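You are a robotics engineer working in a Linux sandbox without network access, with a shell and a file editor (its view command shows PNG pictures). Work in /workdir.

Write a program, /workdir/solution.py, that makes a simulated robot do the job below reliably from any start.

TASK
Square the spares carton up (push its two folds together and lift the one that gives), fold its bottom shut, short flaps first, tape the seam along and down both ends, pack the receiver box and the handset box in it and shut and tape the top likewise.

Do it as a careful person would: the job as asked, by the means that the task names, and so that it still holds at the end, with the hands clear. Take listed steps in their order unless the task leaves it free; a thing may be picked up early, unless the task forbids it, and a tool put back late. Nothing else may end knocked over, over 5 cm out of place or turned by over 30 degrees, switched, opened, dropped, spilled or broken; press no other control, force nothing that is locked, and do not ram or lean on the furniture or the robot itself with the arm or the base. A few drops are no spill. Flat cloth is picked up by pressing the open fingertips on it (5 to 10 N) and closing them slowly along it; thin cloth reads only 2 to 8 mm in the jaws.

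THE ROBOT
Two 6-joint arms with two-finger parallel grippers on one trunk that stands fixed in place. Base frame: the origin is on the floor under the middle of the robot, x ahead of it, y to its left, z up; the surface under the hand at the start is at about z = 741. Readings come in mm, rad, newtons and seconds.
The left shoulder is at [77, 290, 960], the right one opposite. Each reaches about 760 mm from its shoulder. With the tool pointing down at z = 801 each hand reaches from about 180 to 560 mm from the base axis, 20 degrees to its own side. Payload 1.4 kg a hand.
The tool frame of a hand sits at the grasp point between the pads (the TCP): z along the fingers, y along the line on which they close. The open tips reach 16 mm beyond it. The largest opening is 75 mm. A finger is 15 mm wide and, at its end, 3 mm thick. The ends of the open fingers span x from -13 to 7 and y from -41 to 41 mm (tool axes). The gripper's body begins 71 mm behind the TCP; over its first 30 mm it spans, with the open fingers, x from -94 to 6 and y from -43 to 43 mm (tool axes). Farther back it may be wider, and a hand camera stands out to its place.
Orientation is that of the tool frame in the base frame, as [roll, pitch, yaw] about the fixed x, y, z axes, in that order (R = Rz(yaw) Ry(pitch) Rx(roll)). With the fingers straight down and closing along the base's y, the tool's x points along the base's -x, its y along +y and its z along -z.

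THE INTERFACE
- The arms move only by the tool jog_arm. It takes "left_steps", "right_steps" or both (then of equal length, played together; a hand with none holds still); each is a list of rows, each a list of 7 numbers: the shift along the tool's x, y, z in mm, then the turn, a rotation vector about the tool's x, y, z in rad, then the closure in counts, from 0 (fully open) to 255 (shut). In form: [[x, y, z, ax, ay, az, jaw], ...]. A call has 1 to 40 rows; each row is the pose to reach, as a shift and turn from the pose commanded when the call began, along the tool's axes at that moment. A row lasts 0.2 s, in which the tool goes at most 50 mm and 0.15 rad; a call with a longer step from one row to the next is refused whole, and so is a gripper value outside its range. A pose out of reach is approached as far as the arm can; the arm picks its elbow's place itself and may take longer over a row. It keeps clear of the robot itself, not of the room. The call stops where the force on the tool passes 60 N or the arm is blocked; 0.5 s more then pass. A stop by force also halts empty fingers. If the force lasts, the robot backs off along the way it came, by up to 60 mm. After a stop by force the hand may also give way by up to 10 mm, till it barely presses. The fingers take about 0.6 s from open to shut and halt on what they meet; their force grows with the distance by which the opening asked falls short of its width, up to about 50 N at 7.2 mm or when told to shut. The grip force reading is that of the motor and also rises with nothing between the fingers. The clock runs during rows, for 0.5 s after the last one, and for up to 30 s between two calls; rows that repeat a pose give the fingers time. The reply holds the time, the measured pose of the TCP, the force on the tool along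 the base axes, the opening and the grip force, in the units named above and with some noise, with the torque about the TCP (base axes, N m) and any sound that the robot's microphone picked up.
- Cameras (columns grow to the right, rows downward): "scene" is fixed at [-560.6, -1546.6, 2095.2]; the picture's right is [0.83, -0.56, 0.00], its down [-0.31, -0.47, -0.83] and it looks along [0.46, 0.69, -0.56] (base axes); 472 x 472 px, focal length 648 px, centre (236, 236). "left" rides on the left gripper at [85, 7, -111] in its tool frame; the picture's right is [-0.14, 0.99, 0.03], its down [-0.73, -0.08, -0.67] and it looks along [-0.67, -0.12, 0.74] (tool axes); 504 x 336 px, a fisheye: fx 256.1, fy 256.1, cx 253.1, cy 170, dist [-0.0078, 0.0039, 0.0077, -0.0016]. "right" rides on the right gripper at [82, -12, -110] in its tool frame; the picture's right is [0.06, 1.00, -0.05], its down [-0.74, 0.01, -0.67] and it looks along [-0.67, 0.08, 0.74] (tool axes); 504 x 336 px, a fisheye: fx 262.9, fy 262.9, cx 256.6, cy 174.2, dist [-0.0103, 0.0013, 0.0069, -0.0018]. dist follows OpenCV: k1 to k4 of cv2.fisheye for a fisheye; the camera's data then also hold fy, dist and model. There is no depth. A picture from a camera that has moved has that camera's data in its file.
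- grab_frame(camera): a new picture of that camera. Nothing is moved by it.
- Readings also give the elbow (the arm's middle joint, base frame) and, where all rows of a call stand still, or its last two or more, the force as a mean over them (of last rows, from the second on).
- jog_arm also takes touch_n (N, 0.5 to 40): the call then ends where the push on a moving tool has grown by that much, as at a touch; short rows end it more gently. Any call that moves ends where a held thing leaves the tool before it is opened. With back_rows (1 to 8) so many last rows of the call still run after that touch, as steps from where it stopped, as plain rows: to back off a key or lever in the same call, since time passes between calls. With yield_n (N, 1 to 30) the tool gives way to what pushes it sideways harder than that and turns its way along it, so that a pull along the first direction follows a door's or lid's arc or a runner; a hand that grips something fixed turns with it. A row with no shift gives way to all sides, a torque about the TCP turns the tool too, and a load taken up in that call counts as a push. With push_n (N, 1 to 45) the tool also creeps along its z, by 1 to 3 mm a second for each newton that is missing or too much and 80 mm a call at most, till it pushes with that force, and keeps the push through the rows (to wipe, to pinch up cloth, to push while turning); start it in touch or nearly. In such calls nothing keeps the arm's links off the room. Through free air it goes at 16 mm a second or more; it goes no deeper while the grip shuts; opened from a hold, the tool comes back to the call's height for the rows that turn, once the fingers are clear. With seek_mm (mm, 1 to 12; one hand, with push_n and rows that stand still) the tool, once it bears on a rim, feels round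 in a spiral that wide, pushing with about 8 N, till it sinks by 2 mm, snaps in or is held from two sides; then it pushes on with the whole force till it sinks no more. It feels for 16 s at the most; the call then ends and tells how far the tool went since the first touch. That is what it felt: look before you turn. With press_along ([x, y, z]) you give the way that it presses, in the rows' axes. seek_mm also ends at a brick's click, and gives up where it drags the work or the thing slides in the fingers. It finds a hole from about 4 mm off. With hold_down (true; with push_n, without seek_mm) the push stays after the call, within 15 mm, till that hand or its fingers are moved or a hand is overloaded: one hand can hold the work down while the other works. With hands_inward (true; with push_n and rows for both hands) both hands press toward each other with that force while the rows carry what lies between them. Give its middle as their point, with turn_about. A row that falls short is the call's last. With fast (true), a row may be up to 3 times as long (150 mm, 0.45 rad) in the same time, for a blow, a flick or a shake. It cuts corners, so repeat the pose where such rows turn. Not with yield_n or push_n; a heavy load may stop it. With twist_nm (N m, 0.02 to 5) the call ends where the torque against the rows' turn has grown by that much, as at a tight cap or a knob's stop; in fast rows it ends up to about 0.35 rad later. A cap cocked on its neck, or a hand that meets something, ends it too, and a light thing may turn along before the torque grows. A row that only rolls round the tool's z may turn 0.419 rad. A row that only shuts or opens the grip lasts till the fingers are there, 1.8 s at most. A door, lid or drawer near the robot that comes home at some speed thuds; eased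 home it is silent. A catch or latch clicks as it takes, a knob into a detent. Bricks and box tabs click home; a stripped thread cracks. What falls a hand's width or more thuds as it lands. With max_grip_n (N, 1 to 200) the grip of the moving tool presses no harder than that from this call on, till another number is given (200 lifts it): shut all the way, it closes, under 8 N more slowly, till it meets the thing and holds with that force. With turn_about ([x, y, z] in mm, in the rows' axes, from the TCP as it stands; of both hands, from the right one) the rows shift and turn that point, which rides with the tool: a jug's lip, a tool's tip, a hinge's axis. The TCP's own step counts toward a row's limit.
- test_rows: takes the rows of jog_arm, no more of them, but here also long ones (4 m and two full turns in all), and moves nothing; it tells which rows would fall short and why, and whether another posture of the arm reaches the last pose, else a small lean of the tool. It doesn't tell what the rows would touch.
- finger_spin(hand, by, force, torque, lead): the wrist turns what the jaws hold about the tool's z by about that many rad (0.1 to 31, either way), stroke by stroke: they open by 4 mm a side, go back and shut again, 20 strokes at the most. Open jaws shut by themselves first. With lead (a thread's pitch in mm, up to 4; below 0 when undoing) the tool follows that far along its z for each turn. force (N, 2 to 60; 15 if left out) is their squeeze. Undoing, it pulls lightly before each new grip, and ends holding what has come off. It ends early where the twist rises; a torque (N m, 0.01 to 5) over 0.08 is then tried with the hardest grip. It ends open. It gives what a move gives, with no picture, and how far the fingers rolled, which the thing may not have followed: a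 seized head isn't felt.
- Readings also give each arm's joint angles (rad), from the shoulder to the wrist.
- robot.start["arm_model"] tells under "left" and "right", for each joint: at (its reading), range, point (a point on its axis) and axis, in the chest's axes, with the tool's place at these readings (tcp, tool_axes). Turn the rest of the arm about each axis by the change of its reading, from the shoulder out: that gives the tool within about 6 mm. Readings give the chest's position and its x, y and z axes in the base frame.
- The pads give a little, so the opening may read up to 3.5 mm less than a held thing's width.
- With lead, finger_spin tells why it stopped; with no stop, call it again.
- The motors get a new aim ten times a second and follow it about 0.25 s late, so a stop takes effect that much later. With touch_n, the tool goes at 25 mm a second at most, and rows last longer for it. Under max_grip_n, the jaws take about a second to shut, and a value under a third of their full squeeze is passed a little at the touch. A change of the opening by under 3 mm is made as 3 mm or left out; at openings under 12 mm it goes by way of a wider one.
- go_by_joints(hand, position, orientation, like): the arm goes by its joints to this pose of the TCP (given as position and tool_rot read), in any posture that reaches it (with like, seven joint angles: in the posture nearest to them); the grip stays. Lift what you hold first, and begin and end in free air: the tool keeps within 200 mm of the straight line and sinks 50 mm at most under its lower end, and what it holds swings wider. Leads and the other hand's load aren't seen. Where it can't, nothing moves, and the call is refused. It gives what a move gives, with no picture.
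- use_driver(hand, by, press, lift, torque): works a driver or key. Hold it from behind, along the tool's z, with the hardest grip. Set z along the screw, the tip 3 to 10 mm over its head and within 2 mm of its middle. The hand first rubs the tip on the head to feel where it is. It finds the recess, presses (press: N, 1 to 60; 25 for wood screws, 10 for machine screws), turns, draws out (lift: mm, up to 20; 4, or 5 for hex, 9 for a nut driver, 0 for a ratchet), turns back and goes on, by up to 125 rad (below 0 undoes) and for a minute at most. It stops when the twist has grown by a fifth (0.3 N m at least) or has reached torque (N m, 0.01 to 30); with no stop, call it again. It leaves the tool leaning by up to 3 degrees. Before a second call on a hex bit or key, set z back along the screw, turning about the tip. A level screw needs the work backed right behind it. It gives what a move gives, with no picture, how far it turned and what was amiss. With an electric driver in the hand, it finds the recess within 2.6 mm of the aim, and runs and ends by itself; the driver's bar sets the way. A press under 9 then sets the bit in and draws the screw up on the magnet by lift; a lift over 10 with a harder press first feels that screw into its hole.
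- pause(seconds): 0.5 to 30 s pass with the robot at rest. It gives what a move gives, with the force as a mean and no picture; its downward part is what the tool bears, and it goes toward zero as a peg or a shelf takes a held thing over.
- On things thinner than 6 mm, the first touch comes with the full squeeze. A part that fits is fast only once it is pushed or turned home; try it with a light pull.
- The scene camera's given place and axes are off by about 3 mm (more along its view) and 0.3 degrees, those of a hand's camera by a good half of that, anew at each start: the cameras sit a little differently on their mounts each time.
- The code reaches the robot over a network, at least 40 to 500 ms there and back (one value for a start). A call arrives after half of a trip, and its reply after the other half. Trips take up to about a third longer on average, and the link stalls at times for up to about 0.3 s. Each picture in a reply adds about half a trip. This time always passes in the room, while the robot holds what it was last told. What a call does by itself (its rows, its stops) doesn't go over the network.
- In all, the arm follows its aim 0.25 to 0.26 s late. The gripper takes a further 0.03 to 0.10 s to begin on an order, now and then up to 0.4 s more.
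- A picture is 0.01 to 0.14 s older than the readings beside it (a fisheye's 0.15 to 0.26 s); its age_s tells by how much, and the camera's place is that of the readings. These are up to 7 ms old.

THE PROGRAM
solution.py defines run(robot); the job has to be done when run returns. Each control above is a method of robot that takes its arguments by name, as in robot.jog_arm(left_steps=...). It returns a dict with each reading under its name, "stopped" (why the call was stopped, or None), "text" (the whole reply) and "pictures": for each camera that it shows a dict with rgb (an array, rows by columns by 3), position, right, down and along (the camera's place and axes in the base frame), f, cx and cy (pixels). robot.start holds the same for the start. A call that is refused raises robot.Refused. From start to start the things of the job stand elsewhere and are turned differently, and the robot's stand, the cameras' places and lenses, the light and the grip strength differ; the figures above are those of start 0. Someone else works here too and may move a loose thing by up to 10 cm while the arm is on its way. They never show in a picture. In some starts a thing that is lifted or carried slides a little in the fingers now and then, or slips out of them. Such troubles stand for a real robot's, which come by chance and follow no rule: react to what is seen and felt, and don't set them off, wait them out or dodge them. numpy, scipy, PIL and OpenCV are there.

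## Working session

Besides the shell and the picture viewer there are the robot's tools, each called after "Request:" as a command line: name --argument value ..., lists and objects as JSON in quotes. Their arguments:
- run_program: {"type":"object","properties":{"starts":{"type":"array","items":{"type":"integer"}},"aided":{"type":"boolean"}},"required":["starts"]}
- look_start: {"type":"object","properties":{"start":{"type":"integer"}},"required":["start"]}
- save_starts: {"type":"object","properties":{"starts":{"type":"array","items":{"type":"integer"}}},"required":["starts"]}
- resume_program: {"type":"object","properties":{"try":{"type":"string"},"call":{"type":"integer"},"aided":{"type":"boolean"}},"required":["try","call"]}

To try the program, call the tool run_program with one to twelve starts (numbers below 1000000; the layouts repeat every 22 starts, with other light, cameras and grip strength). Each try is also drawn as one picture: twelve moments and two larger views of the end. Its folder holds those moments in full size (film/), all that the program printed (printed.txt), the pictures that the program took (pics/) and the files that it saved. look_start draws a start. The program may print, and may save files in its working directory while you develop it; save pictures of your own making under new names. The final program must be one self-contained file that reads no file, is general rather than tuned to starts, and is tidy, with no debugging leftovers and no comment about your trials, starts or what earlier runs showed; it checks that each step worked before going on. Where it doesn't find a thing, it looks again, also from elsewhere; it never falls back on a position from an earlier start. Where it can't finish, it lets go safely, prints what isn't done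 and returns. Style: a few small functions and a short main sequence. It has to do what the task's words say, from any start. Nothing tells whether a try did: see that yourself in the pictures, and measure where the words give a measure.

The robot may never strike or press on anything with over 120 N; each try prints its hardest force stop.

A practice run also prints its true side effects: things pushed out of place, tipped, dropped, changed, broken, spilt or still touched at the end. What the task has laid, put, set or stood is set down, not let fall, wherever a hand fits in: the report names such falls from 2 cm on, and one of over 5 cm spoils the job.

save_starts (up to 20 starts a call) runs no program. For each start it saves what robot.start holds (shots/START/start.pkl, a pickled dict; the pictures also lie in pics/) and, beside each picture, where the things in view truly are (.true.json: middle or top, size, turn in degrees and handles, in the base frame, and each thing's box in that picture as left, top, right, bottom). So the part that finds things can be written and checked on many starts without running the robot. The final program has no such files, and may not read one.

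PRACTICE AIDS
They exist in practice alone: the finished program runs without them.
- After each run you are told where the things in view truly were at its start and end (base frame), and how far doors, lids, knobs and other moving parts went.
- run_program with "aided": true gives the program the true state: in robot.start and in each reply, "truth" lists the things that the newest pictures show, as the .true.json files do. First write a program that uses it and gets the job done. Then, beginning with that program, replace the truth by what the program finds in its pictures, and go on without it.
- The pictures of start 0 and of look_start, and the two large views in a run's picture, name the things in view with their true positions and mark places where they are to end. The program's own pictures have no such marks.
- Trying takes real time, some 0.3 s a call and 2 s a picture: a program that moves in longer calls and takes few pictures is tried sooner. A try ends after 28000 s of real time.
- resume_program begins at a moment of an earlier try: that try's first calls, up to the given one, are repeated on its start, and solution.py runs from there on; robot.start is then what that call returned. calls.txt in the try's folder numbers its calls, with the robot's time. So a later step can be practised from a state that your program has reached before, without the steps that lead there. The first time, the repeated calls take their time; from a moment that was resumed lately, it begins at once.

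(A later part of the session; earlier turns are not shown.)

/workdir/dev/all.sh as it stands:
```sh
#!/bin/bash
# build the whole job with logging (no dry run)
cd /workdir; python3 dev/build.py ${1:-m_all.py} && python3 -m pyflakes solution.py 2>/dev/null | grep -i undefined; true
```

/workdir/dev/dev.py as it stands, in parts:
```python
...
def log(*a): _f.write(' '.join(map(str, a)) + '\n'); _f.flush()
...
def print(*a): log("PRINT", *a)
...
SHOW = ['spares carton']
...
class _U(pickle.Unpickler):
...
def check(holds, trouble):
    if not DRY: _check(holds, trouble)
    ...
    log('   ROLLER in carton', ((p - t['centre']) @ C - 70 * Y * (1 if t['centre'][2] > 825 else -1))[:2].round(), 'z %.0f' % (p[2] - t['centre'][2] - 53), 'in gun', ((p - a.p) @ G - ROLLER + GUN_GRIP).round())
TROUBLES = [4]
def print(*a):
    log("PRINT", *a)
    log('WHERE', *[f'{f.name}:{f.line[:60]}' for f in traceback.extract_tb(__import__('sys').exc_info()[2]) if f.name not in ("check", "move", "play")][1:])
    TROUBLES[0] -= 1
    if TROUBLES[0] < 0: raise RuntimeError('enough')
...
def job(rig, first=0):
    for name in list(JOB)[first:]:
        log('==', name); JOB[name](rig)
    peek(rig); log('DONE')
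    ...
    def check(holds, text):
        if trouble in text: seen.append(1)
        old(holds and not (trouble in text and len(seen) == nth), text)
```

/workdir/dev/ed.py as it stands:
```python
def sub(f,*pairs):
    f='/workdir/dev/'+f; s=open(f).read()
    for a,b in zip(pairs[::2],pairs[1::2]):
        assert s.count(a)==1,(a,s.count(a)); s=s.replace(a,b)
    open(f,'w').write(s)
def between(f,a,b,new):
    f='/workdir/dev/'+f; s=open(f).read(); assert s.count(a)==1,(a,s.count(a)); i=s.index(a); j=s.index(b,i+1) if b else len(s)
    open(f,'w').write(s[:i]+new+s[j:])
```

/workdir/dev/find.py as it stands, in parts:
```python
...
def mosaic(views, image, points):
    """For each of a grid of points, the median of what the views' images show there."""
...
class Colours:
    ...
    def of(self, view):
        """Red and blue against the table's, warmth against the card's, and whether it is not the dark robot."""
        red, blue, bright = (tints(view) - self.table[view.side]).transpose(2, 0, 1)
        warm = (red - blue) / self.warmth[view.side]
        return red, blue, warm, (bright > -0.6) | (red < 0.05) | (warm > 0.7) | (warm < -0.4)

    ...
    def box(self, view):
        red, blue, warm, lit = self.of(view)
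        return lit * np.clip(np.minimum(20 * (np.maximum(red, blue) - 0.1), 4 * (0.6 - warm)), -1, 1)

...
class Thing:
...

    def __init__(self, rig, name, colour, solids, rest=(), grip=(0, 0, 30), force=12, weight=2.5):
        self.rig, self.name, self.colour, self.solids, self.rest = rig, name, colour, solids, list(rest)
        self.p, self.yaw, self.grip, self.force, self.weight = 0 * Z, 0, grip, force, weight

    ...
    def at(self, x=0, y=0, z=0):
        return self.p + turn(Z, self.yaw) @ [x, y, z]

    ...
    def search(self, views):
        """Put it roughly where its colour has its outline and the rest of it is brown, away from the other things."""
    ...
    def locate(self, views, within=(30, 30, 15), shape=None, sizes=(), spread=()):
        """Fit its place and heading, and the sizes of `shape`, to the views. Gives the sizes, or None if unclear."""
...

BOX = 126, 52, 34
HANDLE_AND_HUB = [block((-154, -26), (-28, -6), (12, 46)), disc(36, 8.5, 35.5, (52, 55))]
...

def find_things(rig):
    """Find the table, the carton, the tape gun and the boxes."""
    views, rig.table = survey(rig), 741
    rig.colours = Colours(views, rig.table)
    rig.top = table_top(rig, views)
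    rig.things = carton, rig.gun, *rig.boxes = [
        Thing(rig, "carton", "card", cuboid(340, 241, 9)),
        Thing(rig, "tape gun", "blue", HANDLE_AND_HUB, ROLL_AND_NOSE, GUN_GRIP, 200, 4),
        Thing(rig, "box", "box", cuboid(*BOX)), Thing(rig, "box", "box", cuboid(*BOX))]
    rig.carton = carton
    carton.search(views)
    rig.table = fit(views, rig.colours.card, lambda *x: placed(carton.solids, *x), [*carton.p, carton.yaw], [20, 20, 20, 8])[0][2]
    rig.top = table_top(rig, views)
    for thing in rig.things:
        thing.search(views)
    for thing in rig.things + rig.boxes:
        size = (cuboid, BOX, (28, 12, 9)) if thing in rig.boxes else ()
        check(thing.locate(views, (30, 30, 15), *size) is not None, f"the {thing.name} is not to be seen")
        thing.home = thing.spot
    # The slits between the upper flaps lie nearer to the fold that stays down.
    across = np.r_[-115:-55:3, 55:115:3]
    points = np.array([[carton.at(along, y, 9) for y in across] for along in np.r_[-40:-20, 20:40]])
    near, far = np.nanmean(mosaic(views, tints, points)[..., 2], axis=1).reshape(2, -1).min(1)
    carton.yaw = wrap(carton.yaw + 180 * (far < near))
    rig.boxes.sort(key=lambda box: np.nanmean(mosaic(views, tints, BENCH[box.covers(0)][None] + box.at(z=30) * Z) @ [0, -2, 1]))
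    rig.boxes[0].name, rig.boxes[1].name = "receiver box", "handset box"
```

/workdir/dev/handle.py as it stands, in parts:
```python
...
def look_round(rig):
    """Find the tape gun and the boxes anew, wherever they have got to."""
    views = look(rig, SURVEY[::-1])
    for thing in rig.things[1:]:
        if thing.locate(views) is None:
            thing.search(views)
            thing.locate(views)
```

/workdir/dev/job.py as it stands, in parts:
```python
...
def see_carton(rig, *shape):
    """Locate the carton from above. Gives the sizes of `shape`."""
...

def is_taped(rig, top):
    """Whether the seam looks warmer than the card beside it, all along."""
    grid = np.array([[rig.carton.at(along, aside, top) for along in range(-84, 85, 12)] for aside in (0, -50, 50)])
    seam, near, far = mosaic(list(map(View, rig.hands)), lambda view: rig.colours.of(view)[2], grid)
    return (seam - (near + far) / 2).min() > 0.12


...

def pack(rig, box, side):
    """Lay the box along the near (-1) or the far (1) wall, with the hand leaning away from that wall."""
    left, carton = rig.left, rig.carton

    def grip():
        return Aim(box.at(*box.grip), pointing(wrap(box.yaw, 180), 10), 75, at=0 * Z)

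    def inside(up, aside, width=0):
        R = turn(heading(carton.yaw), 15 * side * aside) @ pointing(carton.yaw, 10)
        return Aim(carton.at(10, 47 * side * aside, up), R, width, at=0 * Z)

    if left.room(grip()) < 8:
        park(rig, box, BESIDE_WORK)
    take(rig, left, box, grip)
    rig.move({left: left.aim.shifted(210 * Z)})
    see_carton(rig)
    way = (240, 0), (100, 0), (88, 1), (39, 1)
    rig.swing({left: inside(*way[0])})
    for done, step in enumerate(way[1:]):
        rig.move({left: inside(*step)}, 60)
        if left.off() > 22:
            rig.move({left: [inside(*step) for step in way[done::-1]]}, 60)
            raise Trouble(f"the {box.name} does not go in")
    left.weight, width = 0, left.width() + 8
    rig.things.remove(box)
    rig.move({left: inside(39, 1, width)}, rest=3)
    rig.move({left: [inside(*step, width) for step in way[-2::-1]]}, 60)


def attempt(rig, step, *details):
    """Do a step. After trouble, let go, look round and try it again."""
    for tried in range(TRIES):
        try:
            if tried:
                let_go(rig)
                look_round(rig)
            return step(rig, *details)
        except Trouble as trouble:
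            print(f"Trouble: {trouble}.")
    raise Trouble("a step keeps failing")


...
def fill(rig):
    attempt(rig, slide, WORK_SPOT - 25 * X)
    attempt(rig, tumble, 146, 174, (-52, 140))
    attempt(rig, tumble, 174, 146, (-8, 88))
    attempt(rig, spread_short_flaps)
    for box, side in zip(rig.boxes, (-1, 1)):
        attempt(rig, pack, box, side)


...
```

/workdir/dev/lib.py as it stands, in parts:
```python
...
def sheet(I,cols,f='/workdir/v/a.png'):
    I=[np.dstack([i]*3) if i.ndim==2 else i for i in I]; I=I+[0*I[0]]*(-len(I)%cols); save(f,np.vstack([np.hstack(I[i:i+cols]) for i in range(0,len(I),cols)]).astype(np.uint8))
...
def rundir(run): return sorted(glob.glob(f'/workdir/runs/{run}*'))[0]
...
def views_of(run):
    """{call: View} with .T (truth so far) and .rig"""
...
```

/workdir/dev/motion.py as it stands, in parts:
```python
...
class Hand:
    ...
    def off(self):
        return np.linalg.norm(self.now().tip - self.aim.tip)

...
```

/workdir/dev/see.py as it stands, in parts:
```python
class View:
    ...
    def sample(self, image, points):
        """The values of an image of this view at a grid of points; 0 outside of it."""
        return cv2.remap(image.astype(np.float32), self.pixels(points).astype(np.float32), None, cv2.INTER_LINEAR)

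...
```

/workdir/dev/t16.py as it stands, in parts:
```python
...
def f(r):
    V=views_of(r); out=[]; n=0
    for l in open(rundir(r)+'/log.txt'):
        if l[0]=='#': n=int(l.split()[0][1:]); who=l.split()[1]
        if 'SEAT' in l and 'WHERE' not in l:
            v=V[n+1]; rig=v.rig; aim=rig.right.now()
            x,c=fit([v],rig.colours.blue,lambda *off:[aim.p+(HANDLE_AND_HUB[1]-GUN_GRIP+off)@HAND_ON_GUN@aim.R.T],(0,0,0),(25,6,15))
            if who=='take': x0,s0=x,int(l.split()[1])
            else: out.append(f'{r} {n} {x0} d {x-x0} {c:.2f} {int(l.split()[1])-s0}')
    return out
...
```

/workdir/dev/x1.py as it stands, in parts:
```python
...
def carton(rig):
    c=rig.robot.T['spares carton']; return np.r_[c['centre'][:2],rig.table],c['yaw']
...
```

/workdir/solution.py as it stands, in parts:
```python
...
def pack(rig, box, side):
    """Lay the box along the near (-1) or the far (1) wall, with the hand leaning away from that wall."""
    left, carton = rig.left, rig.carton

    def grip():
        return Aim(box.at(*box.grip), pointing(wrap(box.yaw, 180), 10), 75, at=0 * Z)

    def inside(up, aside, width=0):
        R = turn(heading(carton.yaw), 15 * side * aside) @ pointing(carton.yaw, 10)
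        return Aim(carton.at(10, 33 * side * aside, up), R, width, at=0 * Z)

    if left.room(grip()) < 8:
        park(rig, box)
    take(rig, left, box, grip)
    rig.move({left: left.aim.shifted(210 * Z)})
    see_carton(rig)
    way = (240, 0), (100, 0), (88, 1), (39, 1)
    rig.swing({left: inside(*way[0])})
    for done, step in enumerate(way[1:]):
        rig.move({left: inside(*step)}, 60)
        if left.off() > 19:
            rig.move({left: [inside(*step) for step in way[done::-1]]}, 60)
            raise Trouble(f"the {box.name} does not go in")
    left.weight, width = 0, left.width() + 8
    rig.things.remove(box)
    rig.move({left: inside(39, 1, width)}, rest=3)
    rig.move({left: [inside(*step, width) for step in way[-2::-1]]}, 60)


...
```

```bash
cd /workdir/runs && grep -H "TEXT" 07[89]*/log.txt 08*/log.txt | grep -v "TEXT heard: \(rip\|snap\|, \)*$" | sed 's/\. / /g; s/  */ /g; s/\/log.txt//' | cut -c1-230 | grep -iv "fell short\|force on" | head -30
```

```text
078_start14:#55 take 116 L [641 100 832.] e [ 9 -2 21] w23 f [ 1 0 -4] TEXT stopped in row 4 (left hand): the held thing left the tool; the commanded pose is now the measured one
078_start18:#160 let_go 298 L [ 443 159 1004.] e [ 1 4 -2] w20 TEXT heard: thud
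079_start13:#51 take 115 L [357 -39 913.] e [18 69 41] w51 f [ 1 1 -10] TEXT left hand out of reach, approached as far as the arm can: row 11 (row 11: the arm would meet the other arm; short by 4.0 mm and 0.017 rad)
079_start14:#197 lay_tape 525 R [408 4 916.] e [ 5 -6 4] w22 f [-1 0 -5] TEXT the left forearm leant on something, up to 7 N | heard: rip, rip, rip, rip, rip
079_start14:#198 lay_tape 527 R [389 17 894.] e [ 16 -16 23] w22 f [-7 0 6] TEXT right hand out of reach, approached as far as the arm can: row 7 (row 7: the arm would meet the other arm; short by 5.0 mm and 0.017 rad)
079_start14:#204 let_go 536 R [ 406 -2 1001.] e [ -5 -21 -31] w22 f [-6 0 6] TEXT the left forearm leant on something, up to 5 N
079_start14:#205 put 544 R [ 481 -595 1036.] e [-3 -1 -1] w22 TEXT the left forearm leant on something, up to 13 N | heard: snap, rip, snap
079_start14:#267 take 656 R [ 488 -600 827.] e [ 7 -1 19] w0 f [ 1 0 -5] TEXT stopped in row 4 (right hand): the held thing left the tool; the commanded pose is now the measured one
079_start6:#55 take 114 L [626 142 833.] e [ 9 -3 15] w36 f [ 0 0 -2] TEXT stopped in row 4 (left hand): the held thing left the tool; the commanded pose is now the measured one
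082_start13:#70 put 161 L [570 320 843.] e [ 1 -45 4] w31 f [-1 3 -1] TEXT stopped in row 13 (left hand): the held thing left the tool; the commanded pose is now the measured one
082_start14:#277 pack 745 L [431 -18 772.] e [ 4 -2 3] w64 TEXT the left forearm leant on something, up to 7 N
082_start6:#127 carry 240 L [591 37 833.] e [ 4 -3 -16] w41 f [-3 3 5] TEXT stopped in row 3 (left hand): the held thing left the tool; the commanded pose is now the measured one
082_start6:#192 carry 353 L [572 52 833.] e [ 5 -3 -31] w51 f [-6 2 9] TEXT stopped in row 3 (left hand): the held thing left the tool; the commanded pose is now the measured one
084_start16:#477 put 1209 R [ 505 -614 770.] e [ 10 3 225] w0 f [ 14 12 -47] TEXT heard: thud | stopped in row 4 (right hand): the held thing left the tool; the commanded pose is now the measured one
084_start4:#79 shove 159 L [329 116 818.] e [-103 -141 -76] w75 f [ 5 9 31] R [ 561 -216 818.] e [ -56 -102 -80] w75 f [-11 1 21] TEXT left hand out of reach, approached as far as the arm can: row 7 (row 7: the arm would meet the 
084_start4:#139 shove 254 L [329 116 818.] e [-103 -141 -75] w75 f [ 5 9 30] R [ 561 -216 818.] e [ -56 -101 -80] w75 f [-11 1 22] TEXT left hand out of reach, approached as far as the arm can: row 7 (row 7: the arm would meet the
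084_start4:#199 shove 349 L [329 116 818.] e [-103 -143 -75] w75 f [ 5 9 30] R [ 561 -216 818.] e [ -53 -100 -81] w75 f [-10 1 21] TEXT left hand out of reach, approached as far as the arm can: row 7 (row 7: the arm would meet the
084_start4:#259 shove 445 L [329 116 818.] e [-103 -140 -75] w75 f [ 5 9 30] R [ 561 -216 818.] e [ -56 -103 -79] w75 f [-11 1 21] TEXT left hand out of reach, approached as far as the arm can: row 7 (row 7: the arm would meet the
089_start21:#456 tape 904 R [ 424 -527 958.] e [ 43 -41 -73] w0 f [-10 -4 20] TEXT stopped in row 7 (right hand): the held thing left the tool; the commanded pose is now the measured one
089_start6:#81 carry 171 L [466 -27 833.] e [ 7 -5 10] w27 f [ 1 0 -2] TEXT stopped in row 4 (left hand): the held thing left the tool; the commanded pose is now the measured one
089_start6:#579 carry 1391 R [ 478 -572 829.] e [ 3 1 10] w0 f [-1 0 -2] TEXT stopped in row 4 (right hand): the held thing left the tool; the commanded pose is now the measured one
```

```bash
cd /workdir/dev && cat > t20.py <<'E'
"""boxes in the carton"""
exec(open('lib.py').read())
from multiprocessing import Pool
def f(r):
    V=views_of(r); L=[l.split()[:2] for l in open(rundir(r)+'/log.txt') if l[0]=='#']
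    out=[]
    for who in('spread_short','pack'):
        ns=[int(a[1:]) for a,b in L if b==who]
        if not ns: return []
        vs=[V[k] for k in V if k>ns[-1]][:2]; rig=vs[0].rig; c=rig.carton
        G=np.array([[c.at(x,y,40) for x in range(-110,110,2)] for y in range(80,-80,-2)])
        out+=[v.sample(v.rgb,G) for v in vs]+[np.nan_to_num(mosaic(vs,rig.colours.card,G))*127+128]
    return out
if __name__=='__main__': sheet(sum(Pool(2).map(f,open('ALL22').read().split()),[]),12)
E
time python3 t20.py
```

```text
real	0m20.882s
user	0m33.813s
sys	0m3.470s
```

View /workdir/v/a.png

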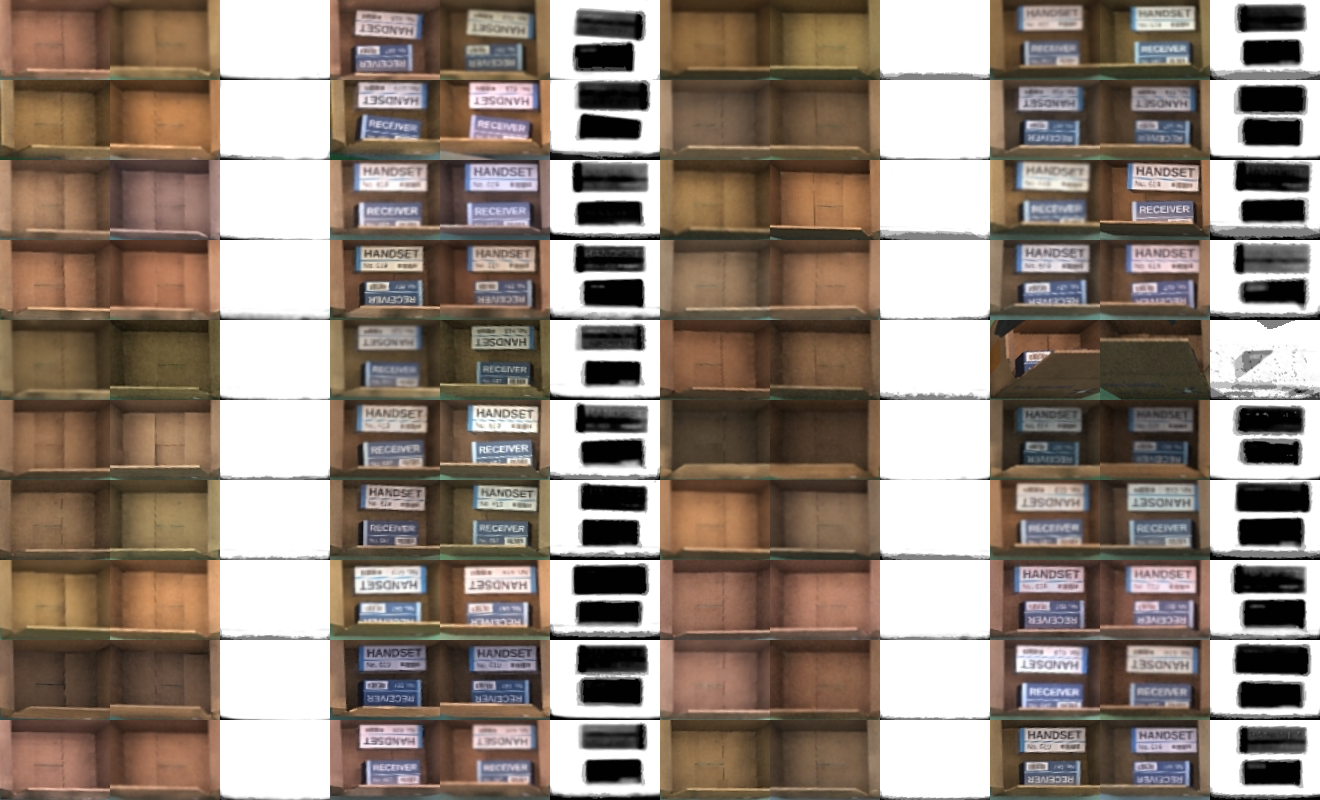

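```bash
cd /workdir/dev && python3 - <<'E'
from ed import *
sub('job.py','def pack(rig, box, side):','def lay_in(rig, box, side):','47 * side','44 * side','left.off() > 22','left.off() > 19',
'''    rig.things.remove(box)
''','','''def attempt(rig''','''def boxes_inside(rig):
    """How many boxes the open carton holds, by the share of its floor that is not brown."""
    see_carton(rig)
    grid = np.array([[rig.carton.at(along, aside, 40) for along in range(-88, 89, 4)] for aside in range(-44, 57, 4)])
    return round(3.6 * (warmth(rig, grid) < 0.75).mean())


def pack(rig, box):
    before = rig.boxes.index(box)
    if boxes_inside(rig) <= before:
        lay_in(rig, box, 2 * before - 1)
        check(boxes_inside(rig) > before, f"the {box.name} is not in the carton")
    rig.things.remove(box)


def attempt(rig''','''    for box, side in zip(rig.boxes, (-1, 1)):
        attempt(rig, pack, box, side)''','''    for box in rig.boxes:
        attempt(rig, pack, box)''','''mosaic(list(map(View, rig.hands)), lambda view: rig.colours.of(view)[2], grid)
''','''warmth(rig, grid)
''','''def is_taped(''','''def warmth(rig, grid):
    return mosaic(list(map(View, rig.hands)), lambda view: rig.colours.of(view)[2], grid)


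def is_taped(''')
sub('find.py','weight=2.5','weight=1.7','BOX = 126, 52, 34','BOX, BOX_SPREAD = (126, 46, 40), (28, 20, 20)',
'''    for thing in rig.things + rig.boxes:
        size = (cuboid, BOX, (28, 12, 9)) if thing in rig.boxes else ()
        check(thing.locate(views, (30, 30, 15), *size) is not None, f"the {thing.name} is not to be seen")
''','''    for thing in rig.things + rig.boxes:
        check(measure(rig, thing, views), f"the {thing.name} is not to be seen")
''','''def find_things(''','''def measure(rig, thing, views):
    """Whether the views show the thing clearly. A box, which may lie on any long face, is sized anew."""
    size = (cuboid, BOX, BOX_SPREAD) if thing in rig.boxes else ()
    return thing.locate(views, (30, 30, 15), *size) is not None


def find_things(''')
sub('handle.py','''        if thing.locate(views) is None:
            thing.search(views)
            thing.locate(views)''','''        if not measure(rig, thing, views):
            thing.search(views)
            measure(rig, thing, views)''')
E
python3 - <<'E'
s=open('t20.py').read()
s=s.replace("        out+=[v.sample","        G=np.array([[c.at(a,b,40) for a in range(-88,89,4)] for b in range(-44,57,4)]); w=mosaic(vs,lambda v:rig.colours.of(v)[2],G)<.75; print(r,who[:4],'%.2f near %.2f'%(3.6*w.mean(),3.6*w[:14].sum()/w.size),end='\\n' if who=='pack' else ' ',flush=who=='pack')\n        out+=[v.sample")
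s=s.replace("sheet(sum(Pool(2).map(f,open('ALL22').read().split()),[]),12)","Pool(2).map(f,open('ALL22').read().split())")
open('t20.py','w').write(s)
E
python3 t20.py; time python3 t4.py $(cat ALL22) 2>&1 | sed 's/\. / /g; s/\.\]/]/g; s/  */ /g; s/\[ /[/g; s/dz.*| rec/rec/; s/ P \[[0-9 -]*\]/ P/g'
```

```text
079_start0 spre 0.00 near 0.00 079_start0 pack 2.48 near 1.17
084_start3 spre 0.00 near 0.00 084_start3 pack 2.38 near 1.22
089_start1 spre 0.00 near 0.00 089_start1 pack 2.28 near 1.13
089_start4 spre 0.00 near 0.00 089_start4 pack 2.58 near 1.27
082_start5 spre 0.00 near 0.00 082_start5 pack 2.50 near 1.22
084_start9 spre 0.00 near 0.00 084_start9 pack 2.09 near 1.07
089_start6 spre 0.00 near 0.00 089_start6 pack 2.49 near 1.28
089_start10 spre 0.00 near 0.00 089_start10 pack 1.07 near 0.90
084_start7 spre 0.00 near 0.00 084_start7 pack 2.30 near 1.18
084_start11 spre 0.00 near 0.00 084_start11 pack 2.45 near 1.21
089_start8 spre 0.00 near 0.00 089_start8 pack 2.59 near 1.27
089_start12 spre 0.00 near 0.00 089_start12 pack 2.56 near 1.26
089_start15 spre 0.00 near 0.00 089_start15 pack 2.61 near 1.21
082_start13 spre 0.00 near 0.00 082_start13 pack 2.15 near 1.12
089_start38 spre 0.00 near 0.00 089_start38 pack 2.46 near 1.21
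082_start14 spre 0.00 near 0.00 082_start14 pack 2.59 near 1.33
084_start17 spre 0.00 near 0.00 084_start17 pack 2.74 near 1.40
082_start18 spre 0.00 near 0.00 082_start18 pack 2.54 near 1.15
089_start19 spre 0.00 near 0.00 089_start19 pack 2.06 near 1.14
089_start20 spre 0.00 near 0.00 089_start20 pack 2.30 near 1.13
079_start0 rec [-0 0] 0.0 0.98 [-2 0 3] | han [-0 1] 0.3 0.98 [3 -0 4] P [420 350] 62 P [420 430] 64
084_start3 rec [0 4] -0.2 0.94 [-0 -3 -0] | han [-0 1] -0.3 0.97 [1 2 -1] P [525 330] 38 P [685 310] -111
089_start4 rec [-0 0] 0.2 0.99 [0 1 1] | han [0 0] -0.0 0.99 [1 2 -0] P [420 350] 62 P [420 430] 59
089_start1 rec [-0 1] 0.5 0.98 [-3 -0 -3] | han [1 1] -0.4 0.93 [2 -3 0] P [420 350] 60 P [420 425] 57
082_start5 rec [-1 2] -0.9 0.98 [-1 -1 2] | han [1 2] -0.9 0.78 [2 4 -1] P [460 350] 63 P [625 350] -26
084_start9 rec [-0 1] -0.2 0.92 [-2 2 2] | han [0 1] -0.4 0.94 [2 5 -1] P [420 350] 64 P [420 430] 62
089_start6 rec [-1 1] 0.7 0.88 [-0 -4 0] | han [0 1] 0.7 0.9 [-8 -1 -0] P [490 350] 51 P [645 350] -56
089_start10 rec [-0 2] 0.9 0.98 [2 2 -2] | han [-0 1] 0.3 0.96 [3 3 -0] P [420 350] 59 P [590 350] -7
084_start7 rec [0 0] 0.3 0.99 [1 0 2] | han [-0 -0] -0.8 0.92 [-1 2 -1] P [420 350] 63 P [420 430] 60
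084_start11 rec [0 2] -0.4 0.98 [-2 0 0] | han [-0 1] 0.3 0.94 [-1 2 -1] P [420 350] 60 P [420 435] 57
089_start8 rec [-0 1] -0.5 0.99 [-2 -3 2] | han [0 0] 0.4 0.98 [1 -0 2] P [420 350] 61 P [585 350] 3
089_start15 rec [0 0] -0.5 0.98 [-4 0 6] | han [-0 0] 0.4 0.98 [-2 0 5] P [420 350] 64 P [420 435] 61
089_start12 rec [0 1] 0.3 0.95 [-1 1 5] | han [-0 0] -0.2 0.98 [4 2 2] P [420 350] 65 P [420 430] 63
082_start13 rec [0 -1] 0.7 0.96 [0 -0 1] | han [-0 0] 0.2 0.99 [-3 -2 5] P [410 325] 61 P [555 305] 39
089_start38 rec [-1 -0] -0.5 0.97 [-6 -4 5] | han [1 -1] 0.7 0.94 [-7 -1 -1] P [420 350] 63 P [420 430] 60
082_start14 rec [-0 1] 0.5 0.98 [-2 -0 2] | han [1 1] 0.4 0.89 [2 -1 1] P [420 350] 66 P [420 435] 62
084_start17 rec [-1 1] -0.4 0.79 [-1 2 -2] | han [1 0] -0.0 0.98 [2 -1 3] P [420 350] 61 P [420 435] 58
082_start18 rec [0 1] 1.2 0.99 [1 0 -1] | han [0 0] 1.3 0.99 [0 -0 3] P [420 350] 64 P [420 435] 61
089_start21 rec [0 2] -0.2 0.98 [0 1 4] | han [0 2] 0.1 0.95 [-0 2 2] P [420 350] 62 P [420 430] 62
089_start19 rec [1 1] 0.3 0.95 [-3 -3 0] | han [0 0] -1.0 0.95 [-0 -1 -5] P [420 350] 64 P [420 430] 61
089_start25 rec [0 3] -0.8 0.97 [-1 -1 1] | han [-1 2] -0.1 0.98 [2 4 0] P [525 320] 38 P [685 310] -111
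089_start20 rec [-0 1] 0.5 0.98 [-4 -4 4] | han [0 0] -0.5 0.98 [-4 -2 2] P [420 350] 64 P [420 430] 60
multiprocessing.pool.RemoteTraceback: 
"""
Traceback (most recent call last):
 File "/workdir/dev/t4.py", line 8, in f
 t=T['spares carton']; T['c']=dict(centre=t['centre']+70*heading(t['yaw']),yaw=t['yaw'])
 ~^^^^^^^^^^^^^^^^^
KeyError: 'spares carton'
"""

The above exception was the direct cause of the following exception:

Traceback (most recent call last):
 File "/workdir/dev/t4.py", line 16, in <module>
 Pool(2).map(f,sys.argv[1:])
 ~~~~~~~~~~~^^^^^^^^^^^^^^^^
KeyError: 'spares carton'
real	6m23.549s
user	12m6.807s
sys	0m2.121s
```

```bash
cd /workdir/dev && python3 - <<'E'
from ed import *
sub('job.py','round(3.6 *','round(3 *')
sub('dev.py','TROUBLES = [4]','TROUBLES = [7]')
E
cat > m_all.py <<'E'
def main(rig): job(rig)
SHOW+=['receiver box','handset box','blue tape gun']
E
bash all.sh; python3 -m pyflakes ../solution.py | head
```

```text
python3.13: No module named pyflakes
```

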